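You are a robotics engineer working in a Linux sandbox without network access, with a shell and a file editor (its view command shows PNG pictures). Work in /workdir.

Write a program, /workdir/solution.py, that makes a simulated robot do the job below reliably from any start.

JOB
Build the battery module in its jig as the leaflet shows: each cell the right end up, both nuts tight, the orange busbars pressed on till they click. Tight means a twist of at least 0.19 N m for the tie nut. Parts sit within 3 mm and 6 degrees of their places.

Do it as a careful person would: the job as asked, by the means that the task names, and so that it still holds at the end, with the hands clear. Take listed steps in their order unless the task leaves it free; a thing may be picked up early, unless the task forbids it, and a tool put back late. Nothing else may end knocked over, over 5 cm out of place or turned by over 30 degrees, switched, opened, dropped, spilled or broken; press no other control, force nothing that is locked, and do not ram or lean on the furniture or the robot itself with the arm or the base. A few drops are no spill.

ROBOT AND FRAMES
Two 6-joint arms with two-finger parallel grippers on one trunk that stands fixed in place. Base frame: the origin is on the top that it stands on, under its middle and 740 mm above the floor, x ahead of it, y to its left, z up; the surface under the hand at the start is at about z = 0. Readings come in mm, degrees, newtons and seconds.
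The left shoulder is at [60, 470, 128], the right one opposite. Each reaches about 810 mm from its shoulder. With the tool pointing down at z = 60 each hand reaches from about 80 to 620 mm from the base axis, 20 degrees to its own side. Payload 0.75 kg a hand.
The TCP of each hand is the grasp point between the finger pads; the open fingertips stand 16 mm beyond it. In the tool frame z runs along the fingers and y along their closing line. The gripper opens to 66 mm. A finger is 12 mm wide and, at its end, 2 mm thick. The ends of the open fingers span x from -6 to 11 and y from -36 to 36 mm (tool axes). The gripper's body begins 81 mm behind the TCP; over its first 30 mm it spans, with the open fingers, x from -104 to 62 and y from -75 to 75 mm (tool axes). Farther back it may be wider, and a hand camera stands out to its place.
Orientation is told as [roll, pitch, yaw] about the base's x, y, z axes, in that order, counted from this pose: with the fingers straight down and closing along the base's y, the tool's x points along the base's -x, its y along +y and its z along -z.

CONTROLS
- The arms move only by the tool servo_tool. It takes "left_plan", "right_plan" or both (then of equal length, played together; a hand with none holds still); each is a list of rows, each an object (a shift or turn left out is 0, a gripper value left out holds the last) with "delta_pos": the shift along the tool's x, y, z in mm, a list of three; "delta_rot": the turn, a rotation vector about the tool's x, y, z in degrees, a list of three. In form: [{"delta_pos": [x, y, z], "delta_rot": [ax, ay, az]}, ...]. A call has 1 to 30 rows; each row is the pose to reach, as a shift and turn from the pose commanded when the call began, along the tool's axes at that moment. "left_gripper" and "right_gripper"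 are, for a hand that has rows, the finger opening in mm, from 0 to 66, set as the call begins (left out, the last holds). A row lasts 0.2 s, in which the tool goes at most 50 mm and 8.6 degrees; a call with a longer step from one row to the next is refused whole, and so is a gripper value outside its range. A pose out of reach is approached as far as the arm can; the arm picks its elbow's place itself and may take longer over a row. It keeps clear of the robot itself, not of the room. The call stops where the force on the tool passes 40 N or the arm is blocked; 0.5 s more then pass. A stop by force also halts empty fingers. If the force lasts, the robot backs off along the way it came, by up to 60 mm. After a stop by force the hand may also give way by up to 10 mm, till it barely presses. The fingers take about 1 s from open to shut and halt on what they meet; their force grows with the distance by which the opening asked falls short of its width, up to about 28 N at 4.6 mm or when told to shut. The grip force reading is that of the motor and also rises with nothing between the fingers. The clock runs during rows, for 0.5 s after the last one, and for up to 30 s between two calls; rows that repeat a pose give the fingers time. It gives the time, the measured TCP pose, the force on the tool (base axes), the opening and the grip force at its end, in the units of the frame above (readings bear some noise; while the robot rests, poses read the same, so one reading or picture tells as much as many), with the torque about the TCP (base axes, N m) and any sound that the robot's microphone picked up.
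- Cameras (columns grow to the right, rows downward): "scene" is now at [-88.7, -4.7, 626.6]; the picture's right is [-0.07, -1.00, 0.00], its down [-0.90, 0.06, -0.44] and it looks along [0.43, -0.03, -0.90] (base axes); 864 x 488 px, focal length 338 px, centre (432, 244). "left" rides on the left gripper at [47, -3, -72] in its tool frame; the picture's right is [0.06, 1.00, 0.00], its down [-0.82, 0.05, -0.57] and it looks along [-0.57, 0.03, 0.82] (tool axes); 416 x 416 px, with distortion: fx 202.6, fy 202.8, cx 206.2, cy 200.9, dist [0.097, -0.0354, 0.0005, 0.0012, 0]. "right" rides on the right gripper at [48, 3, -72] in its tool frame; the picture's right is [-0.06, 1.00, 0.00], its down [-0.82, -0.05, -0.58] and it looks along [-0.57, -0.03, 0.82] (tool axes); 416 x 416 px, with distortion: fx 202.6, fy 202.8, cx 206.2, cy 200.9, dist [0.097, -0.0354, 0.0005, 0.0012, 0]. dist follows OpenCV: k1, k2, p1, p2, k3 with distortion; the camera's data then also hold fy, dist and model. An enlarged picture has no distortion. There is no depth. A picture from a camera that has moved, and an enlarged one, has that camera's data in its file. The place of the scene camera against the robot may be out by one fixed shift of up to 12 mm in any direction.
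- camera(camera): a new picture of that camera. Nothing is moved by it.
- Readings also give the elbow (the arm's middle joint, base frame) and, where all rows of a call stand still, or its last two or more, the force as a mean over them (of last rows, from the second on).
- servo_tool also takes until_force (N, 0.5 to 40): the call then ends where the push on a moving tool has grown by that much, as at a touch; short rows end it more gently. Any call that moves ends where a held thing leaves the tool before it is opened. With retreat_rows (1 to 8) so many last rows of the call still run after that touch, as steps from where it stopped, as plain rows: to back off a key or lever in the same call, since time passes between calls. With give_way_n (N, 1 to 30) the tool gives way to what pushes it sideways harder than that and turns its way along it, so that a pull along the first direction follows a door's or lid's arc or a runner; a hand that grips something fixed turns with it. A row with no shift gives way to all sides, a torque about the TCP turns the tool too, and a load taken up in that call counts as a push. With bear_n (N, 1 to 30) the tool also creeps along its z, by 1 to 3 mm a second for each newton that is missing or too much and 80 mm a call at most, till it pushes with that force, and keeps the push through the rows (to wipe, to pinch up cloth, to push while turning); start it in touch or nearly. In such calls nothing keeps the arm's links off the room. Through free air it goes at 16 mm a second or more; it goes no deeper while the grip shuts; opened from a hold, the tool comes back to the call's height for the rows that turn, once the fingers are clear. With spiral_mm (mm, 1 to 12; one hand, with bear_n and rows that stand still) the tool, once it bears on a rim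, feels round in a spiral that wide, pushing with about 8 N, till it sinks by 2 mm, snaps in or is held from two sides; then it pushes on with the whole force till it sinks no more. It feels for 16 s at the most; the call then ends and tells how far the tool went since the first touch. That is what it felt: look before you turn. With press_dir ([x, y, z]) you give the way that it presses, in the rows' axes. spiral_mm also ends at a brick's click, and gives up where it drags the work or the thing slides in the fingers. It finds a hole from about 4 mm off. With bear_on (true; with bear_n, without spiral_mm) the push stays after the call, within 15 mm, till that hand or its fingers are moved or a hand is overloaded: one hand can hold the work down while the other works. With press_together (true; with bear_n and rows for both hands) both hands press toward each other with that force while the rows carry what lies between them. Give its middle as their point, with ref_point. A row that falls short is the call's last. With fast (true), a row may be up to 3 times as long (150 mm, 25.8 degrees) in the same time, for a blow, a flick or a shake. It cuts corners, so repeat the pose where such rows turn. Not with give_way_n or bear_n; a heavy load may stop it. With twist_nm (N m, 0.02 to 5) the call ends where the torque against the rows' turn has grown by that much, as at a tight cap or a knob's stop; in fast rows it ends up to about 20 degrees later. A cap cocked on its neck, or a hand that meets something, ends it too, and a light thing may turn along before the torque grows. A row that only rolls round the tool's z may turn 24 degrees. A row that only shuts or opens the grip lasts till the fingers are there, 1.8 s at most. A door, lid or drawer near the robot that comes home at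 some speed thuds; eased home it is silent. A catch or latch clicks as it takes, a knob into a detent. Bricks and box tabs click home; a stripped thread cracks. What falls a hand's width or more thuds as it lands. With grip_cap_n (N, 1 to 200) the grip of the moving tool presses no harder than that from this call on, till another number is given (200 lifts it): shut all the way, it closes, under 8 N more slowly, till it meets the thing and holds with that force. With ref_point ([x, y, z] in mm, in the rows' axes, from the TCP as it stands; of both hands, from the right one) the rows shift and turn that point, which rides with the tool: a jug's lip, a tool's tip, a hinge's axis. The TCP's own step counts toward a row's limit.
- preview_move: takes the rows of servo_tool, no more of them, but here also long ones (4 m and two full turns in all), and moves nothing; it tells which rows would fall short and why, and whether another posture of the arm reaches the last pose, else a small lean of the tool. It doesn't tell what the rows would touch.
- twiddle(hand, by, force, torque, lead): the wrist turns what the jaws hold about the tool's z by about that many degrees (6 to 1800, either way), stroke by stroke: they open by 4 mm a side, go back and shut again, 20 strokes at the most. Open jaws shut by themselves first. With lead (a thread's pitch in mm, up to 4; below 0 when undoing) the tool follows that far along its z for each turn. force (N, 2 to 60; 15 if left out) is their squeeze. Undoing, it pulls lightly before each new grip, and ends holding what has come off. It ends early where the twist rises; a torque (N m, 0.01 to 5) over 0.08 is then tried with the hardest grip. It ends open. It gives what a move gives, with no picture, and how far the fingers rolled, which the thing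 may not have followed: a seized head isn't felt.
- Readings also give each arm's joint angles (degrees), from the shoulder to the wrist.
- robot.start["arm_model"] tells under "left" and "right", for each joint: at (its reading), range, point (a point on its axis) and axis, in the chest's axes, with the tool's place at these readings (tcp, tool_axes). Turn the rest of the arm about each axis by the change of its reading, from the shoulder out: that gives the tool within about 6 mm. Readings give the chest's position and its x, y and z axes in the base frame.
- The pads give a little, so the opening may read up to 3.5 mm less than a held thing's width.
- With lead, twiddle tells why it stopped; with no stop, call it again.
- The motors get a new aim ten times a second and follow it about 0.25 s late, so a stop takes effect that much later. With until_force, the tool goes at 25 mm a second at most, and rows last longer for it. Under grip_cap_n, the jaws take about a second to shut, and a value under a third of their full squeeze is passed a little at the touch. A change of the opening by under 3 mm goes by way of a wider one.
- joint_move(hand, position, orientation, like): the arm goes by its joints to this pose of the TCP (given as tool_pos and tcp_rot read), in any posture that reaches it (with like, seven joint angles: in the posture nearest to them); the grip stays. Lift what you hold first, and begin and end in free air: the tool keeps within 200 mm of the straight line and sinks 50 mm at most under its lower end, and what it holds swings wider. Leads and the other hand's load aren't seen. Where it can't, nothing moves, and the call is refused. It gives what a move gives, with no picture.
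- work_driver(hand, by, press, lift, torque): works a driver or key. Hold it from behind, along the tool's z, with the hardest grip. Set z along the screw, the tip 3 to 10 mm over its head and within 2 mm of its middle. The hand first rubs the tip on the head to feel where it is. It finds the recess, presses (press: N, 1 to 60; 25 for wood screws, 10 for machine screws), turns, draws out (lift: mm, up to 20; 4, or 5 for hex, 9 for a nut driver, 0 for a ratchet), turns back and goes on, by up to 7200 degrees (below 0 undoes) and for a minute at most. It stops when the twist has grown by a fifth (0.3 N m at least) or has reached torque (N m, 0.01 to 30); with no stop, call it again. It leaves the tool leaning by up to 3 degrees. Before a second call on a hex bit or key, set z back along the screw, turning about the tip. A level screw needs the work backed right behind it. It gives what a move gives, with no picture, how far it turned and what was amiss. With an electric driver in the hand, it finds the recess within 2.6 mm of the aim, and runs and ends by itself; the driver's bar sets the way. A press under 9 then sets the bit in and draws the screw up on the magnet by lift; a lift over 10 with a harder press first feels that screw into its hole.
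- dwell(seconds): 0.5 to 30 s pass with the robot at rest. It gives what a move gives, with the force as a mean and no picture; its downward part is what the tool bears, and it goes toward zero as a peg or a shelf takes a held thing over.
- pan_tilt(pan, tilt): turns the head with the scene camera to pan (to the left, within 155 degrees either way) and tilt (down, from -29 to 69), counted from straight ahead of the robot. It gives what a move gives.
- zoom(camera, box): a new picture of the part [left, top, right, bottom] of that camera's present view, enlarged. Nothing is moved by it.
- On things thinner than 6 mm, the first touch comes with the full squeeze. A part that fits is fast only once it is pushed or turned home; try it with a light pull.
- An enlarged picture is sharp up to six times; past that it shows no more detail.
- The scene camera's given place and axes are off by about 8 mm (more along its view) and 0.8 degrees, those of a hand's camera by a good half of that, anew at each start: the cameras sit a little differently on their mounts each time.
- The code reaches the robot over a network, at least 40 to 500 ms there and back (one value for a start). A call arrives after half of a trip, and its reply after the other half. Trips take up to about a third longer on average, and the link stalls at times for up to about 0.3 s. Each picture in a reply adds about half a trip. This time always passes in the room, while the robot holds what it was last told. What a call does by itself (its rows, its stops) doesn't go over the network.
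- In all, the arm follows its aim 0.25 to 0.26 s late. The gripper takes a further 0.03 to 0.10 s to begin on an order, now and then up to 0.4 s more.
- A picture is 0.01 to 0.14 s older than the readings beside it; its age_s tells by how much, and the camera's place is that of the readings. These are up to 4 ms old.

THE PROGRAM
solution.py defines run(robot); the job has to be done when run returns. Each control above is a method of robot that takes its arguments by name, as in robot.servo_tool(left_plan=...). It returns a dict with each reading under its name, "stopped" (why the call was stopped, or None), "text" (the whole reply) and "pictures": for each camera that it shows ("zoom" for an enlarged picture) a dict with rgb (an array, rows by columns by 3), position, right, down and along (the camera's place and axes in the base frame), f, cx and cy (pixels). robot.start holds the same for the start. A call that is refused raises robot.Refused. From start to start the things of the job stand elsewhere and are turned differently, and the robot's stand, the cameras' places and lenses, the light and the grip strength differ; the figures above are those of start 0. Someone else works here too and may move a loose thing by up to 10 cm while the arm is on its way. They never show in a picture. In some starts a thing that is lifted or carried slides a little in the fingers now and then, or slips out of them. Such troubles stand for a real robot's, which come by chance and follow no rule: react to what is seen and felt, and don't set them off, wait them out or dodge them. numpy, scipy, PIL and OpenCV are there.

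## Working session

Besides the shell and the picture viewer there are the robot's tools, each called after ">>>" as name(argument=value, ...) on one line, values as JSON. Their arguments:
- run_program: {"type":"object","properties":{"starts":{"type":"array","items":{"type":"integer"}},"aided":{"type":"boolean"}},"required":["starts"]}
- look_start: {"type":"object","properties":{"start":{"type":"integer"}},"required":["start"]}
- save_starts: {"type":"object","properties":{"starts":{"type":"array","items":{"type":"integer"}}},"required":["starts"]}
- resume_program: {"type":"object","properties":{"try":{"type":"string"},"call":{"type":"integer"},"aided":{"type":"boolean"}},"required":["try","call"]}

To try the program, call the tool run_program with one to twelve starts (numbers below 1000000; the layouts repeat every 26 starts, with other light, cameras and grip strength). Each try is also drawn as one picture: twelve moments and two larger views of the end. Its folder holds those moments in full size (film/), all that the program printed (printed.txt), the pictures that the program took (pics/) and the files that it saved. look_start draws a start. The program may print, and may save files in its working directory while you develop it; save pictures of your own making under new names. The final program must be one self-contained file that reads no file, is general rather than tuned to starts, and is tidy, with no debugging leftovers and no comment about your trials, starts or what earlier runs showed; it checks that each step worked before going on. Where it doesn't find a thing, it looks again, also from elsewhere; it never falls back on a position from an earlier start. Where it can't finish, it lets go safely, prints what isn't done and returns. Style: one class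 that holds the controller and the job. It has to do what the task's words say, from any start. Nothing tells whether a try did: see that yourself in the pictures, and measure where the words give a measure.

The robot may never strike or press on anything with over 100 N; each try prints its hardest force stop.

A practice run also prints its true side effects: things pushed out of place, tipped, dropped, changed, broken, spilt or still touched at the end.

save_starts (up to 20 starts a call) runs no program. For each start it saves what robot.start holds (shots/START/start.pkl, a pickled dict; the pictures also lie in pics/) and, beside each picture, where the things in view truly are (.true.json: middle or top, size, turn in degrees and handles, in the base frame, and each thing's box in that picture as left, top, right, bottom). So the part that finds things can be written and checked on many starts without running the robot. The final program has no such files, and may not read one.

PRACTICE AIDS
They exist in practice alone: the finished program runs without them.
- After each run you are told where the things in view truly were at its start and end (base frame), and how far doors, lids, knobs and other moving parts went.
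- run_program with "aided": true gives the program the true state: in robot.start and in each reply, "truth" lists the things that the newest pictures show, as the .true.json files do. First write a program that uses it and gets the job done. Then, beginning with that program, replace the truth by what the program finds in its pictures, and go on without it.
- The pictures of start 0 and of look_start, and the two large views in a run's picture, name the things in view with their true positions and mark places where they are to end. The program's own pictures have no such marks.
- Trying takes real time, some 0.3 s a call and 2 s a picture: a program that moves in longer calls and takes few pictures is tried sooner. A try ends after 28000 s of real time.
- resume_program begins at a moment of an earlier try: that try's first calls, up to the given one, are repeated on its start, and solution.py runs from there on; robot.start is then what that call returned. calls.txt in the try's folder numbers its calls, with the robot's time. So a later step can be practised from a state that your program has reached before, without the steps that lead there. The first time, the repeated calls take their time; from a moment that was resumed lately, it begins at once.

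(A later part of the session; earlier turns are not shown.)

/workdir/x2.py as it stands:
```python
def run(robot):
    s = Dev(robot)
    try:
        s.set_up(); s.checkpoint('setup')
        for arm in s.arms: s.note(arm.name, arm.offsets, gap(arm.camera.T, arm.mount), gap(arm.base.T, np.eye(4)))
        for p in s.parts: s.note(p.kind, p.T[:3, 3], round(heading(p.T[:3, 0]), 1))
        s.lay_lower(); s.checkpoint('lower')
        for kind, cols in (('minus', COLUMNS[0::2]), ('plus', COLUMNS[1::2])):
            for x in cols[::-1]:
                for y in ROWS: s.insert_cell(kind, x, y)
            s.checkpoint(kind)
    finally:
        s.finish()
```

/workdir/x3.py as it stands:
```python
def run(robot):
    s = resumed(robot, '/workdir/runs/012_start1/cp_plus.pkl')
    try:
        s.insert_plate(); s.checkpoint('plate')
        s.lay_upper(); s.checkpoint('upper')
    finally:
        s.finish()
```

```bash
cd /workdir && ls && wc -l src/*.py devtail.py x2.py x3.py
```

```text
__pycache__
build.sh
dev.py
devtail.py
ed.py
fd.py
fitdims.py
kin.py
lib.py
mont.py
old
pics
runs
shots
solution.py
src
start0
t1.py
t10.py
t11.py
t12.py
t13.py
t14.py
t15.py
t16.py
t17.py
t18.py
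t19.py
t2.pkl
t2.py
t3.py
t4.py
t5.py
t6.py
t7.py
t8.py
t9.py
tools.py
vlog.py
x1.py
x2.py
x3.py
   87 src/a_geom.py
   65 src/b2_fit.py
  215 src/b_vision.py
  131 src/c_parts.py
  128 src/d_kin.py
  253 src/e_core.py
   56 src/f_job.py
  254 src/g_steps.py
   67 devtail.py
   13 x2.py
    7 x3.py
 1276 total
```

```bash
cd /workdir && cat src/a_geom.py src/c_parts.py src/d_kin.py
```

```text
"""Builds the battery module in its jig, in the leaflet's order.

Every part has a model of its edges.  One Kalman filter holds the poses of the parts and the errors
of the arms and cameras, and each picture corrects it by matching those edges.  The arms are steered
joint by joint, with a lead that takes up their friction.  Lengths are in mm, angles in degrees.
"""
from types import SimpleNamespace as Record

import cv2
import numpy as np
from scipy.spatial import ConvexHull
from scipy.spatial.transform import Rotation

X, Y, Z = np.eye(3)
DOWN = np.diag([-1.0, 1.0, -1.0])  # the tool's axes at roll = pitch = yaw = 0
RAD = np.pi / 180


# ---------------------------------------------------------------- poses (4 x 4 matrices)

def norm(v):
    return float(np.linalg.norm(v))


def skew(v):
    return np.array([[0, -v[2], v[1]], [v[2], 0, -v[0]], [-v[1], v[0], 0.0]])


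def rot(vector):
    angle = norm(vector)
    K = skew(vector) / max(angle, 1e-12)
    return np.eye(3) + np.sin(angle * RAD) * K + (1 - np.cos(angle * RAD)) * K @ K


def pose(at=(0, 0, 0), axes=None, yaw=0.0):
    T = np.eye(4)
    T[:3, :3] = rot(yaw * Z) if axes is None else axes
    T[:3, 3] = at
    return T


def inv(T):
    return pose(-T[:3, :3].T @ T[:3, 3], T[:3, :3].T)


def apply(T, points):
    return np.asarray(points, float) @ T[:3, :3].T + T[:3, 3]


def nudge(T, step):
    """T shifted by step[:3] and turned about its own origin by step[3:], in the outer axes."""
    return pose(T[:3, 3] + step[:3], rot(step[3:]) @ T[:3, :3])


def gap(A, B):
    """The step that nudges B onto A."""
    turn = Rotation.from_matrix(A[:3, :3] @ B[:3, :3].T).as_rotvec(degrees=True)
    return np.r_[A[:3, 3] - B[:3, 3], turn]


def lever(arm):
    """Turns a step about one point into the same step about a point that lies `arm` further."""
    L = np.eye(6)
    L[:3, 3:] = -skew(arm) * RAD
    return L


def turned(R):
    """Turns a step into other axes."""
    return np.kron(np.eye(2), R)


def raised(T, height):
    return pose(T[:3, 3] + height * Z, T[:3, :3])


def heading(v):
    return float(np.degrees(np.arctan2(v[1], v[0])))


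def wrap(angle):
    return (angle + 180.0) % 360.0 - 180.0


def lean(T):
    """The angle between the z axis of T and the upright."""
    return float(np.degrees(np.arccos(np.clip(T[2, 2], -1, 1))))


# ---------------------------------------------------------------- the parts
# A part's origin is under its middle; x runs from the jig's red end to its black end.

JIG_TOP, HOLDER_TOP, SOCKET_FLOOR, SHOULDER, STUD_TOP = 10.0, 22.0, 4.0, 65.0, 93.0
COLUMNS, ROWS, STUDS = (np.arange(6) - 2.5) * 26.0, (-18.0, 18.0), (-106.0, 106.0)
CELL_LENGTH, PLATE_HEIGHT, UPPER_HEIGHT, NUT_HEIGHT, BUSBAR_HEIGHT = 70.0, 42.0, 14.0, 13.0, 24.0
SOCKETS = [(x, y) for x in COLUMNS for y in ROWS]


def jig_model():
    red, black = ((-129.7, -122), (-14, 14), (10, 20.5)), ((122, 129.7), (-14, 14), (10, 20.5))
    edges = [top((-135.2, 135.2), (-51.2, 51.2), JIG_TOP, LIGHT, step=4),
             outline(*red, RED, 'X', 2), outline(*black, DARK, 'x', 2)]
    edges += [ring((x, y, 13.2), 2.1, DARK, 8, least=0.49) for x in (-126, 126) for y in (-42, 42)]
    guides = [box((x - 9, x + 9), y, (10, 20)) for x in (-66, 66) for y in ((-40, -31), (31, 40))]
    return model(edges, [box((-136, 136), (-52, 52), (0, JIG_TOP)), box(*red), box(*black)] + guides)


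def lower_model():
    body = (-80, 80), (-30.5, 30.5), (0, HOLDER_TOP)
    red, black = ((-120, -80), (-15, 15), (0, 21)), ((80, 120), (-15, 15), (0, 21))
    edges = [outline(*body, DARK), outline(*red, RED, 'X', 2), outline(*black, DARK, 'x')]
    for x, y in SOCKETS:
        edges += [ring((x, y, HOLDER_TOP), 12.3, DARK, 14), ring((x, y, 4.1), 4.9, WARM, 8, least=0.88)]
    posts = [cylinder(x, r, z) for x in STUDS for r, z in ((6, (21, SHOULDER)), (3, (SHOULDER, STUD_TOP)))]
    return model(edges, [box(*body), box(*red), box(*black)] + posts)


def upper_model():
    body, tabs = ((-80, 80), (-30.5, 30.5)), ((-120, 120), (-15, 15))
    edges = [top(*body, UPPER_HEIGHT, LIGHT, 'yY'), top((-120, -82), tabs[1], UPPER_HEIGHT, LIGHT, 'xyY'),
             top((82, 120), tabs[1], UPPER_HEIGHT, LIGHT, 'XyY')]
    edges += [top(body[0], y, UPPER_HEIGHT, LIGHT, 'xX') for y in ((-30, -16), (16, 30))]
    edges += [ring((x, y, UPPER_HEIGHT), 5.4, DARK, 12) for x, y in SOCKETS]
    edges += [ring((x, 0, UPPER_HEIGHT), 3.4, DARK, 10) for x in STUDS]
    return model(edges, [box(*body, (0, UPPER_HEIGHT)), box(*tabs, (0, UPPER_HEIGHT))])


def cell_model(plus_up):
    """A cell as it stands; its plus end has a red cap."""
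    flank = np.arange(1.5, 69, 2.5)
    cap = flank > 60 if plus_up else flank < 10
    if plus_up:
        edges = [ring((0, 0, 69.3), 10.45, RED, 28, rim=True), ring((0, 0, 69.8), 4.4, LIGHT, 16),
                 faint(ring((0, 0, 0.5), 10.4, GREEN, 28, -Z, True))]
    else:
        edges = [ring((0, 0, 69.7), 10.45, GREEN, 28, rim=True), ring((0, 0, 70), 8.6, GREEN, 24, own=1),
                 faint(ring((0, 0, 1.3), 10.4, RED, 28, -Z, True))]
    flanks = [(0, 10.5, flank[cap], RED), (0, 10.5, flank[~cap], GREEN)]
    return model(edges, [cylinder(0, 10.5, (0.5, 69.5))], flanks)


def plate_model():
    """The plate has a pink pad on each side."""
    face = (-98.4, 98.4), (-5.5, 5.5), PLATE_HEIGHT - 0.2, LIGHT
    edges = [top(*face, 'yY'), top(*face, 'xX', 1.5)]
    for side in (-1, 1):
        edges += [line((-75, 6 * side, 1.8), (75, 6 * side, 1.8), Z, side * Y, RED)]
        edges += [line((x, 6 * side, 4), (x, 6 * side, 38), -np.sign(x) * X, side * Y, RED, step=2) for x in (-78.3, 78.3)]
    return model(edges, [box((-98.5, 98.5), (-5.6, 5.6), (0, PLATE_HEIGHT))], bevel=1.0)


def nut_model():
    edges = [ring((0, 0, NUT_HEIGHT), 12.7, WARM, 36, rim=True), ring((0, 0, 0), 12.7, WARM, 36, -Z, True),
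             ring((0, 0, NUT_HEIGHT), 4.4, DARK, 12)]
    return model(edges, [cylinder(0, 12.7, (0, NUT_HEIGHT))], [(0, 12.8, np.arange(1.5, 12, 2), WARM)])


def busbar_model():
    sheet, handle = ((-24, 24), (-27, 27), (4, 8)), ((-7, 7), (-18, 18), (8, BUSBAR_HEIGHT))
    return model([outline(*sheet, RED, step=2), faint(outline(*handle, RED, 'z'))], [box(*sheet), box(*handle)])


def finger_model(opening):
    """The two wedge-shaped fingers and the hand behind them, in the tool's frame."""
    edges = []
    solids = [box((-30, 33), (-75, 75), (-111, -81)), box((-35, 35), (-40, 40), (-230, -111)),
              box((-104, -35), (-28, 28), (-165, -85))]
    for side in (-1, 1):
        def at(x, y, back):
            return x, side * (opening / 2 + y), 16.0 - back
        edges += [line(at(7.9, 1.8, 0), at(14.9, 16.1, 34), -Z - X, -Z, DARK, step=1.5),
                  line(at(-2.0, 0, 0), at(-14.3, 3.4, 34), side * Y, -Z, DARK, step=1.5),
                  line(at(-1.0, 0, 0), at(6.9, 0, 0), side * Y, -Z, DARK, step=1.0)]
        wedge = [at(x, y, 0) for x in (-2, 7.9) for y in (0, 1.8)]
        wedge += [at(x, y, 52) for x in (-20.8, 18.7) for y in (5.2, 23.6)]
        solids += [np.array(wedge), np.array([at(x, y, b) for x in (-27, 33) for y in (6, 27) for b in (54, 97)])]
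    return model(edges, solids)


def leaflet_model():
    """The leaflet's stand, with its origin in the middle of its foot; it leans back along x."""
    edges = [line((0, -210, 0), (0, 210, 0), X, Z, LIGHT, step=8)]
    edges += [line((3, y, 4), (40, y, 61), -np.sign(y) * Y, Z, LIGHT) for y in (-214, 214)]
    return model(edges, [np.array([(x, y, z) for x, z in ((0, 0), (165, 253), (330, 0)) for y in (-214, 214)])])


def stand_model():
    """The robot's pole and the feet of its arms."""
    feet = [cylinder(60, r, z) + y * Y for y in (-470, 470) for r, z in ((120, (0, 25)), (75, (0, 190)))]
    return model([ring((0, 0, 0), 45, DARK)], [cylinder(0, 50, (0, 20)), cylinder(0, 35, (0, 600))] + feet)


MODELS = dict(leaflet=leaflet_model(), stand=stand_model(), jig=jig_model(), lower=lower_model(), upper=upper_model(), plus=cell_model(True),
              minus=cell_model(False), plate=plate_model(), nut=nut_model(), busbar=busbar_model())


def sought(level, yaws, grid, slack, rock, floor=-99.0):
    """A kind of part rests at a level, give or take `slack` mm and `rock` degrees; below `floor` it is hidden."""
    spin = 20.0 if len(yaws) > 1 else 0.0
    return dict(level=level, yaws=yaws, grid=grid, floor=floor, resting=[30.0, 30.0, slack, rock, rock, spin])


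def held(width, opening, pad, top, mass, tilts, spins):
    """The fingers close along the part's y at the height `pad`; the first of the tilts is the best."""
    return dict(width=width, opening=opening, pad=pad, top=top, mass=mass, tilts=tilts, spins=spins)


ANY_SPIN = range(0, 360, 20)
CELL = Record(**sought(4, [0], 1.0, 0.4, 1.0, 28.0), **held(21, 33, 59, CELL_LENGTH, 0.05, (8, 0, 14, 20, 26, 32), ANY_SPIN))
KINDS = dict(
    jig=Record(**sought(0, range(-130, -49, 2), 2.0, 0.2, 0.05)),
    leaflet=Record(**sought(0, range(-30, 31, 2), 4.0, 6.0, 1.0)),
    lower=Record(**sought(0, range(0, 360, 3), 2.0, 0.2, 0.1), **held(61, 66, 11, HOLDER_TOP, 0.1, (12, 6, 17), (0,))),
    upper=Record(**sought(0, range(0, 180, 3), 2.0, 0.2, 0.1), **held(61, 66, 9, UPPER_HEIGHT, 0.05, (8, 14, 20, 26), (0, 180))),
    plate=Record(**sought(0, range(0, 180, 3), 2.0, 0.2, 0.2), **held(12, 30, 37, PLATE_HEIGHT, 0.1, (8, 14, 20, 26), (0, 180))),
    busbar=Record(**sought(5, range(0, 180, 6), 2.0, 1.5, 3.0), **held(36, 47, 16, BUSBAR_HEIGHT, 0.0, (0, 6, 12, 18, 24), (0, 180))),
    nut=Record(**sought(0, [0], 1.0, 0.2, 0.2), **held(26, 38, 8, NUT_HEIGHT, 0.0, (0,), ANY_SPIN)),
    plus=CELL, minus=CELL)


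# ---------------------------------------------------------------- the arms

JOINTS = [0, 1, 3, 4, 5, 6]  # the entries of a joint reading that move
# How far each joint trails its aim, to begin with, by the terms of lag_terms; and how unsure that is.
LAG = np.array([[0, 0, 0.16, 0], [0.09, 0.18, 0.21, 0.1], [0, 0.1, 0.15, 0.05], [0, 0, 0.17, 0], [0, 0, 0.2, 0], [0, 0, 0.2, 0]])
LAG_DOUBT = np.array([[0.05, 0, 0.05, 0], [0.3, 0.05, 0.1, 0.03], [0.3, 0.1, 0.1, 0.03], [0.05, 0.3, 0.05, 0], [0.1, 0.5, 0.05, 0], [0.05, 0, 0.05, 0]])
LEAN_BACK = 14.0  # of the left upper arm, which has a wall behind it
LEAST_BEND = 22.0  # of the elbow
PAD = np.array([2.5, 0.0, 10.0])  # where the fingers hold, in the tool's frame
WOBBLE = np.array([0.7, 0.7, 0.7, 0.25, 0.25, 0.25])  # the part of the tool's error that changes with the posture
WOBBLE_RANGE = 250.0  # over so long a move it changes
CLEAR_HEIGHT = 125.0  # above everything that stands on the table
LEAST_SHARE = 0.5  # of a body's edges that a picture has to show


def make_chain(description, chest, lean_back):
    def column(key):
        return np.array(description[key], float)[JOINTS]
    low, high = column('range').T + [[3.0], [-3.0]]
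    low[1:3] = -lean_back, LEAST_BEND
    axes = Rotation.from_matrix(np.array(description['tool_axes']).T).as_matrix()
    return Record(rest=column('at'), low=low, high=high, points=column('point') + chest,
                  axes=column('axis') / np.linalg.norm(column('axis'), axis=1, keepdims=True),
                  tool=pose(np.add(description['tcp'], chest), axes))


def forward(chain, q):
    """The tool's pose at these joint angles, and its step for a degree of each joint."""
    T, points, axes = np.eye(4), [], []
    for point, axis, angle in zip(chain.points, chain.axes, q - chain.rest):
        points.append(apply(T, point))
        axes.append(T[:3, :3] @ axis)
        R = rot(axis * angle)
        T = T @ pose(point - R @ point, R)
    T = T @ chain.tool
    return T, np.c_[np.cross(axes, T[:3, 3] - points) * RAD, axes].T


def lag_terms(chain, q, ways, mass):
    """What a joint's lag is made of: a constant, the weight it bears, and friction, which grows with that weight."""
    T, rates = forward(chain, q)
    weight = sum(share * (lever(-back * T[:3, 2]) @ rates)[2] for share, back in ((0.3, 200), (1.0, 110), (mass, 0)))
    weight = weight / (100 * RAD) - 1.2 * np.sin((q[1] + 11.3) * RAD) * (np.arange(6) == 1)
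    return np.c_[np.ones(6), weight, ways, ways * abs(weight)]


def inverse(chain, goal, q):
    """Joint angles near q that bring the tool as near to the goal as the joints' ranges let it come."""
    for _ in range(25):
        T, rates = forward(chain, q)
        miss, free = gap(goal, T), np.ones(6, bool)
        for _ in range(2):
            step = np.linalg.solve((rates * free).T @ (rates * free) + 1e-3 * np.eye(6), (rates * free).T @ miss)
            free &= ~((q <= chain.low) & (step < 0) | (q >= chain.high) & (step > 0))
        q = np.clip(q + step / max(1.0, abs(step).max() / 15), chain.low, chain.high)
        if abs(step).max() < 2e-3:
            break
    return q


def posture(chain, goal):
    """Joint angles for a goal, with the elbow up and the wrist not flipped."""
    q = np.array([0.0, 15.0, 80.0, 0.0, 85.0, 0.0])
    now, wanted = (heading(apply(T, -200 * Z) - chain.points[0]) for T in (forward(chain, q)[0], goal))
    q[0] = wrap(wanted - now) * chain.axes[0, 2]
    T, rates = forward(chain, q)
    q[5] = wrap(heading(goal[:3, 1]) - heading(T[:3, 1])) * rates[5, 5]
    return inverse(chain, goal, np.clip(q, chain.low, chain.high))


def straight(chain, q, goal, pace):
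    """Joint angles along a straight move, `pace` mm apart at most."""
    start = forward(chain, q)[0]
    step, path = gap(goal, start), [q]
    count = int(max(norm(step[:3]) / pace, norm(step[3:]) / 4)) + 1
    for share in np.arange(1, count + 1) / count:
        path.append(inverse(chain, nudge(start, share * step), path[-1]))
    return path[1:]


def swing(chain, start, end, underside):
    """Joint angles along a free move on which the points `underside` sink no lower than at its ends."""
    def lowest(T):
        return apply(T, underside)[:, 2].min()
    A, B = forward(chain, start)[0], forward(chain, end)[0]
    count = int(max(norm(A[:3, 3] - B[:3, 3]) / 30, abs(end - start).max() / 6)) + 1
    path = []
    for share in np.arange(1, count + 1) / count:
        q = start + share * (end - start)
        T = forward(chain, q)[0]
        path.append(inverse(chain, raised(T, (1 - share) * lowest(A) + share * lowest(B) - lowest(T)), q))
    return path


def within_steps(chain, aims):
    """The tool's poses for a list of joint aims, with more put in where a row would be too long."""
    poses = [forward(chain, aims[0])[0]]
    for before, after in zip(aims, aims[1:]):
        step = gap(forward(chain, after)[0], poses[-1])
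        count = int(max(norm(step[:3]) / 46, norm(step[3:]) / 8)) + 1
        poses += [forward(chain, before + (after - before) * k / count)[0] for k in range(1, count + 1)]
    return poses[1:]


def read_pose(reply, name):
    axes = Rotation.from_euler('xyz', reply[name + '_tcp_rot'], degrees=True).as_matrix() @ DOWN
    return pose(reply[name + '_tool_pos'], axes)


def row(shift=(0, 0, 0), turn=(0, 0, 0)):
    return {'delta_pos': [float(v) for v in shift], 'delta_rot': [float(v) for v in turn]}


def hand_pose(at, yaw, tilt=0.0):
    """The tool at a point with its camera toward yaw; a tilt leans the wrist toward that side."""
    return pose(at, rot((yaw + 180) * Z) @ DOWN @ rot(-tilt * Y))


def grip_pose(kind, side, tilt):
    """The tool in the frame of a part that it holds.  A nut has to be on the tool's own axis."""
    return hand_pose(KINDS[kind].pad * Z, side, tilt) @ pose(-PAD * (kind != 'nut', 1, 1))


HAND = np.array([(x, y, -81.0) for x in (-104, -80, -55, -30, 0, 30, 62) for y in (-75, -50, -25, 0, 25, 50, 75)]
                + [(x, y, -60.0) for x in (35, 62) for y in (-15, 15)]
                + [(x, y, z) for x in (-45, 45) for y in (-45, 45) for z in (-130.0, -180.0, -230.0)])
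```

```bash
cd /workdir && cat src/b_vision.py src/b2_fit.py
```

```text
# ---------------------------------------------------------------- edge models
# A row of a model: point, direction, own side, the face's normal, the other face's normal (only for
# an edge that counts as an outline), tint, the least cosine at which the face can be seen, and whether
# the edge is sure to show.

LIGHT, DARK, RED, WARM, GREEN = range(5)  # what an edge's own side has more of


def edge_rows(points, along, inward, face, other, tint, least=0.12):
    n = len(points)
    vectors = [np.broadcast_to(v, (n, 3)) for v in (points, along, inward, face, other)]
    return np.hstack(vectors + [np.tile([tint, least, 1.0], (n, 1))])


def faint(rows):
    return np.c_[rows[:, :17], np.zeros(len(rows))]


def line(a, b, inward, face, tint, other=(0, 0, 0), step=3.0):
    a, b = np.array(a, float), np.array(b, float)
    n = max(2, round(norm(b - a) / step))
    return edge_rows(a + np.outer((np.arange(n) + 0.5) / n, b - a), (b - a) / norm(b - a), inward, face, other, tint)


def ring(centre, r, tint, n=20, face=Z, rim=False, least=0.12, own=-1):
    """The edge of a disc; as a rim, it counts only where it is the outline of its cylinder."""
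    a = np.arange(n) * 2 * np.pi / n
    out = np.c_[np.cos(a), np.sin(a), 0 * a]
    return edge_rows(np.array(centre) + r * out, np.cross(Z, out), own * out, face, out * rim, tint, least)


def top(x, y, z, tint, sides='xXyY', step=3.0):
    """The edges of a rectangle that faces up; x and X name its low and high side in x."""
    ends = {'x': ((x[0], y[0]), (x[0], y[1]), X), 'X': ((x[1], y[0]), (x[1], y[1]), -X),
            'y': ((x[0], y[0]), (x[1], y[0]), Y), 'Y': ((x[0], y[1]), (x[1], y[1]), -Y)}
    return np.vstack([line((*a, z), (*b, z), inward, Z, tint, step=step) for a, b, inward in map(ends.get, sides)])


def outline(x, y, z, tint, skip='', step=3.0):
    """The outline of a box, without the edges of the faces named in skip."""
    span, axes, names, rows = (x, y, z), np.eye(3), ('xX', 'yY', 'zZ'), []
    for k, i, j in ((0, 1, 2), (1, 2, 0), (2, 0, 1)):
        for a, b in ((0, 0), (0, 1), (1, 0), (1, 1)):
            if names[i][a] not in skip and names[j][b] not in skip:
                ends = [axes[i] * span[i][a] + axes[j] * span[j][b] + axes[k] * end for end in span[k]]
                one, two = axes[i] * (2 * a - 1), axes[j] * (2 * b - 1)
                rows.append(line(*ends, -(one + two), one, tint, two, step))
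    return np.vstack(rows)


def box(x, y, z):
    return np.array([(a, b, c) for a in x for b in y for c in z], float)


def cylinder(x, r, z):
    return np.array([(x + r * np.cos(a), r * np.sin(a), c) for a in np.arange(12) * np.pi / 6 for c in z])


def model(edges, solids, flanks=(), bevel=0.15):
    """Edges, convex solids (as corners), and flanks of upright cylinders as (x, radius, heights, tint)."""
    return Record(rows=np.vstack(edges), flanks=flanks, bevel=bevel, corners=np.vstack(solids),
                  planes=[np.unique(ConvexHull(s).equations.round(5), axis=0) for s in solids])


def hidden(shape, eye, points, grow):
    """Which points lie behind the shape's solids (grown by so many mm), seen from the eye."""
    result = np.zeros(len(points), bool)
    for planes in shape.planes:
        rate = (points - eye) @ planes[:, :3].T
        t = (grow - planes[:, :3] @ eye - planes[:, 3]) / np.where(abs(rate) < 1e-9, 1e-9, rate)
        result |= np.where(rate < 0, t, 0.0).max(1) < np.where(rate >= 0, t, 1.0).min(1)
    return result


def depth_in(shape, points):
    """How deep each point lies in the shape's solids; below zero outside them."""
    return np.max([-(points @ planes[:, :3].T + planes[:, 3]).max(1) for planes in shape.planes], axis=0)


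def facing(shape, eye):
    """Point, direction, own side, tint and sureness of the edge samples that the shape shows to the eye."""
    rows = shape.rows
    sight = eye - rows[:, :3]
    sight /= np.linalg.norm(sight, axis=1, keepdims=True)
    one, two = (sight * rows[:, 9:12]).sum(1), (sight * rows[:, 12:15]).sum(1)
    is_outline = (one * two < 0) & (np.minimum(abs(one), abs(two)) > 0.03)
    found = [rows[np.where(rows[:, 12:15].any(1), is_outline, one > rows[:, 16])]]
    for x, r, heights, tint in shape.flanks:
        away = eye[:2] - (x, 0)
        for side in (-1, 1) if norm(away) > 1.8 * r else ():
            out = rot((heading(away) + side * np.arccos(r / norm(away)) / RAD) * Z)[:, 0]
            found.append(faint(edge_rows(x * X + r * out + np.outer(heights, Z), Z, -out, out, 0.0, tint)))
    rows = np.vstack(found)
    rows = rows[(rows[:, 16] > 0.5) | ~hidden(shape, eye, rows[:, :3], -0.6)]
    return rows[:, :3], rows[:, 3:6], rows[:, 6:9], rows[:, 15].astype(int), rows[:, 17] > 0


# ---------------------------------------------------------------- pictures

def tints(rgb):
    """How light, dark, red, warm and green the colours are."""
    r, g, b = rgb[..., 0], rgb[..., 1], rgb[..., 2]
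    total = r + g + b + 30.0
    light = np.log(total)
    return np.stack([light, -light, 2.5 * (r - g) / total, 2.5 * (r - b) / total, 2.0 * (2 * g - r - b) / total], -1)


def camera_pose(picture):
    axes = np.array([picture[k] for k in ('right', 'down', 'along')], float).T
    return pose(picture['position'], Rotation.from_matrix(axes).as_matrix())


def make_view(picture):
    """A picture without distortion, made ready for matching."""
    rgb = cv2.GaussianBlur(picture['rgb'].astype(np.float32), (0, 0), 0.6)
    return Record(rgb=rgb, tints=tints(rgb), size=np.array(rgb.shape[1::-1]), f=picture['f'],
                  centre=np.array([picture['cx'], picture['cy']]) - 0.5, told=camera_pose(picture))


def project(view, points):
    """Pixels of points that are given in the camera's axes."""
    return points[..., :2] / np.maximum(points[..., 2:], 1.0) * view.f + view.centre


def in_picture(view, points, margin=3):
    pixels = project(view, points)
    return (points[..., 2] > 10) & (pixels > margin).all(-1) & (pixels < view.size - 1 - margin).all(-1)


def frame_around(view, points, most):
    """A box of the view's own shape around points in the camera's axes, enlarging by `most` at the most."""
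    pixels = np.clip(project(view, points), 0, view.size)
    low, high = pixels.min(0), pixels.max(0)
    size = view.size * np.clip(((high - low) / view.size).max(), 1 / most, 1.0)
    corner = np.clip((low + high - size) / 2, 0, view.size - size)
    return [int(v) for v in np.r_[corner, corner + size]]


def edge_normals(view, points, along, inward):
    """Unit normals of edges in the picture, pointing to their own side."""
    pixels = project(view, points)
    step = project(view, points + 0.1 * along) - pixels
    normals = step[:, ::-1] * (1, -1) / (np.linalg.norm(step, axis=1, keepdims=True) + 1e-12)
    return normals * np.sign(((project(view, points + 0.1 * inward) - pixels) * normals).sum(1))[:, None]


def contrast(view, pixels, normals, tint, width):
    """For each set of pixels, how clearly the picture has the expected edges there."""
    def tint_at(spots):
        u = np.clip(np.rint(spots).astype(int), 0, view.size - 1)
        return view.tints[u[..., 1], u[..., 0], tint]
    return np.clip(tint_at(pixels + width * normals) - tint_at(pixels - width * normals), -0.1, 0.3).mean(-1)


def find_edges(view, pixels, normals, tint, reach):
    """Offsets of the three clearest fitting edges along each normal (nan where there is none)."""
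    def colours(spots):
        u = spots.astype(np.float32)
        return cv2.remap(view.rgb, u[..., 0], u[..., 1], cv2.INTER_LINEAR, borderMode=cv2.BORDER_REPLICATE)
    steps = np.arange(-reach - 3.0, reach + 3.1, 0.5)
    spots = pixels[:, None] + normals[:, None] * steps[None, :, None]
    side = normals[:, None, ::-1] * (0.8, -0.8)
    rgb = (colours(spots) + colours(spots + side) + colours(spots - side)) / 3
    own = np.take_along_axis(tints(rgb), tint[:, None, None], 2)[..., 0]
    rise = own[:, 6:] - own[:, :-6]
    peak = np.zeros_like(rise, bool)
    peak[:, 1:-1] = (rise[:, 1:-1] >= rise[:, :-2]) & (rise[:, 1:-1] > rise[:, 2:])
    score = np.where(peak & (rise > 0.08), rise, 0.0)
    best = np.argsort(-score, axis=1)[:, :3]
    strength = np.take_along_axis(score, best, 1)
    # The exact place is where the colour itself changes fastest.
    rows = np.arange(len(pixels))[:, None]
    swing = rgb[rows, best + 6] - rgb[rows, best]
    near = np.clip(best[..., None] + np.arange(-1, 8), 1, len(steps) - 2)
    slope = ((rgb[rows[..., None], near + 1] - rgb[rows[..., None], near - 1]) * swing[:, :, None]).sum(3)
    weight = np.maximum(slope - 0.5 * slope.max(2, keepdims=True), 0.0) + 1e-9
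    return np.where(strength > 0.3 * strength[:, :1], (weight * steps[near]).sum(2) / weight.sum(2), np.nan)


def search_table(view, camera, shape, level, area, yaws, grid=2.0):
    """Places where a shape may stand at a level within an area, best first, as (score, pose)."""
    rows = shape.rows[(abs(shape.rows[:, 5]) < 0.1) & (shape.rows[:, 11] + shape.rows[:, 14] > 0.5) & (shape.rows[:, 17] > 0)]
    rows = rows[np.linspace(0, len(rows) - 1, min(len(rows), 110)).astype(int)]
    pad = int(np.linalg.norm(rows[:, :2], axis=1).max() / grid) + 2
    xs, ys = (np.arange(low - pad * grid, high + pad * grid, grid) for low, high in area)
    nx, ny = len(xs) - 2 * pad, len(ys) - 2 * pad
    layers, slopes = {}, {}

    def slope(height, tint, sector):
        if (height, tint) not in layers:
            points = apply(inv(camera), np.stack(np.meshgrid(xs, ys, [level + height], indexing='ij'), -1)[:, :, 0])
            u = project(view, points).astype(np.float32)
            smooth = cv2.GaussianBlur(view.tints[..., tint], (0, 0), max(0.3, 0.4 * grid * view.f / camera[2, 3]))
            flat = cv2.remap(smooth, u[..., 0], u[..., 1], cv2.INTER_LINEAR, borderMode=cv2.BORDER_REPLICATE)
            layers[height, tint] = np.float32(np.gradient(flat)) * 2 * in_picture(view, points)
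        if (height, tint, sector) not in slopes:
            gx, gy = layers[height, tint]
            c, s = np.float32(np.cos(sector * np.pi / 8)), np.float32(np.sin(sector * np.pi / 8))
            slopes[height, tint, sector] = np.clip(c * gx + s * gy - 0.5 * abs(s * gx - c * gy), -0.05, 0.25)
        return slopes[height, tint, sector]

    best, best_yaw = np.full((nx, ny), -1.0, np.float32), np.zeros((nx, ny))
    for yaw in yaws:
        R, score = rot(yaw * Z), np.zeros((nx, ny), np.float32)
        for row in rows:
            i, j = np.rint((R @ row[:3])[:2] / grid).astype(int) + pad
            score += slope(round(row[2]), int(row[15]), round(heading(R @ row[6:9]) / 22.5) % 16)[i:i + nx, j:j + ny]
        best_yaw[score > best] = yaw
        best = np.maximum(best, score)
    peaks = np.argwhere(best == cv2.dilate(best, np.ones((9, 9), np.uint8)))
    peaks = peaks[np.argsort(-best[tuple(peaks.T)])[:24]]
    return [(best[i, j] / len(rows) / 0.25, pose((xs[i + pad], ys[j + pad], level), yaw=best_yaw[i, j]))
            for i, j in peaks]


def pixel_rates(view, points, origin):
    """How the pixels of a body's points move with a step of the body about its origin."""
    x, y, z = points.T
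    by_point = view.f / z[:, None, None] * np.stack([np.c_[z / z, 0 * z, -x / z], np.c_[0 * z, z / z, -y / z]], 1)
    return np.concatenate([by_point, np.cross((points - origin)[:, None], by_point) * RAD], 2)


def rough_step(view, samples, start, cov):
    """The likely step from start that lays the edges best onto the picture, by a narrowing random search."""
    points, along, inward, tint, _ = (part[::len(part) // 120 + 1] for part in samples)
    points, R = apply(start, points), start[:3, :3]
    normals, pixels = edge_normals(view, points, along @ R.T, inward @ R.T), project(view, points)
    root = np.linalg.cholesky(cov)
    rates = pixel_rates(view, points, start[:3, 3]) @ root
    across = np.einsum('ni,nij->nj', normals, rates)
    power, axes = np.linalg.eigh(across.T @ across / len(points))
    spread, rates = np.sqrt(np.maximum(power, 1e-9)), rates @ axes
    if spread.max() < 1.0:
        return np.zeros(6)
    random = np.random.default_rng(0)
    draws = 1.4 * random.normal(size=(4000 if spread.max() > 5 else 800, 6)) * np.minimum(spread / 3, 1)
    draws[0] = 0
    for width in (4.0, 3.0, 2.5, 2.0, 1.5)[0 if spread.max() > 5 else 2:]:
        moved = pixels + (draws @ rates.reshape(-1, 6).T).reshape(len(draws), -1, 2)
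        best = draws[np.argsort(0.001 * (draws ** 2).sum(1) - contrast(view, moved, normals, tint, width))[:30]]
        jitter = random.normal(size=(900, 6)) * np.minimum(0.5 * width / spread, 0.5)
        draws = np.vstack([best, np.repeat(best, 30, axis=0) + jitter])
    return root @ axes @ best[0]


def fit_pose(view, samples, start, cov, bevel):
    """Fits a body's pose in the camera's axes, given its expected pose and that pose's covariance.

    Gives the step from start, what the picture alone says about that step (information and pull), and
    the share of the sure edge samples that found their edge.  As the light on its bevels makes a body look
    a little fatter or thinner, a common offset of its edges is fitted too.
    """
    points, along, inward, tint, sure = samples
    step, stiffness = rough_step(view, samples, start, cov), np.linalg.inv(cov)
    tolerance = max(1.0, 0.35 * view.f / np.median(apply(start, points)[:, 2]))
    swell = 0.0
    for reach in tolerance * np.array([4.0, 3.0, 2.0, 2.0]):
        T = nudge(start, step)
        seen, R = apply(T, points), T[:3, :3]
        normals = edge_normals(view, seen, along @ R.T, inward @ R.T)
        rates = np.einsum('ni,nij->nj', normals, pixel_rates(view, seen, T[:3, 3]))
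        by_swell = view.f / seen[:, 2]
        offsets = np.nan_to_num(find_edges(view, project(view, seen), normals, tint, reach), nan=99.0)
        offsets += (rates @ step)[:, None]
        for _ in range(4):
            misses = offsets - (rates @ step + by_swell * swell)[:, None]
            nearest = np.arange(len(misses)), abs(misses).argmin(1)
            miss, offset = misses[nearest], offsets[nearest]
            weight = np.maximum(1 - (miss / reach) ** 2, 0) ** 2 * min(1.0, 80 / len(miss)) / (0.5 * tolerance) ** 2
            to_swell = weight * by_swell / (weight @ by_swell ** 2 + 1 / bevel ** 2)
            weighted = weight[:, None] * (rates - np.outer(by_swell, to_swell @ rates))
            information, pull = weighted.T @ rates, weighted.T @ offset
            step = np.linalg.solve(information + stiffness, pull)
            swell = to_swell @ (offset - rates @ step)
    hit, lengthwise = abs(miss) < tolerance, abs(along[:, 0]) > 0.7
    shares = [hit[group].mean() + 0.2 for group in (sure & lengthwise, sure & ~lengthwise) if group.sum() > 5]
    return Record(step=step, information=information, pull=pull, share=min([hit[sure].mean()] + shares),
                  surprise=np.sqrt(step @ stiffness @ step))
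```

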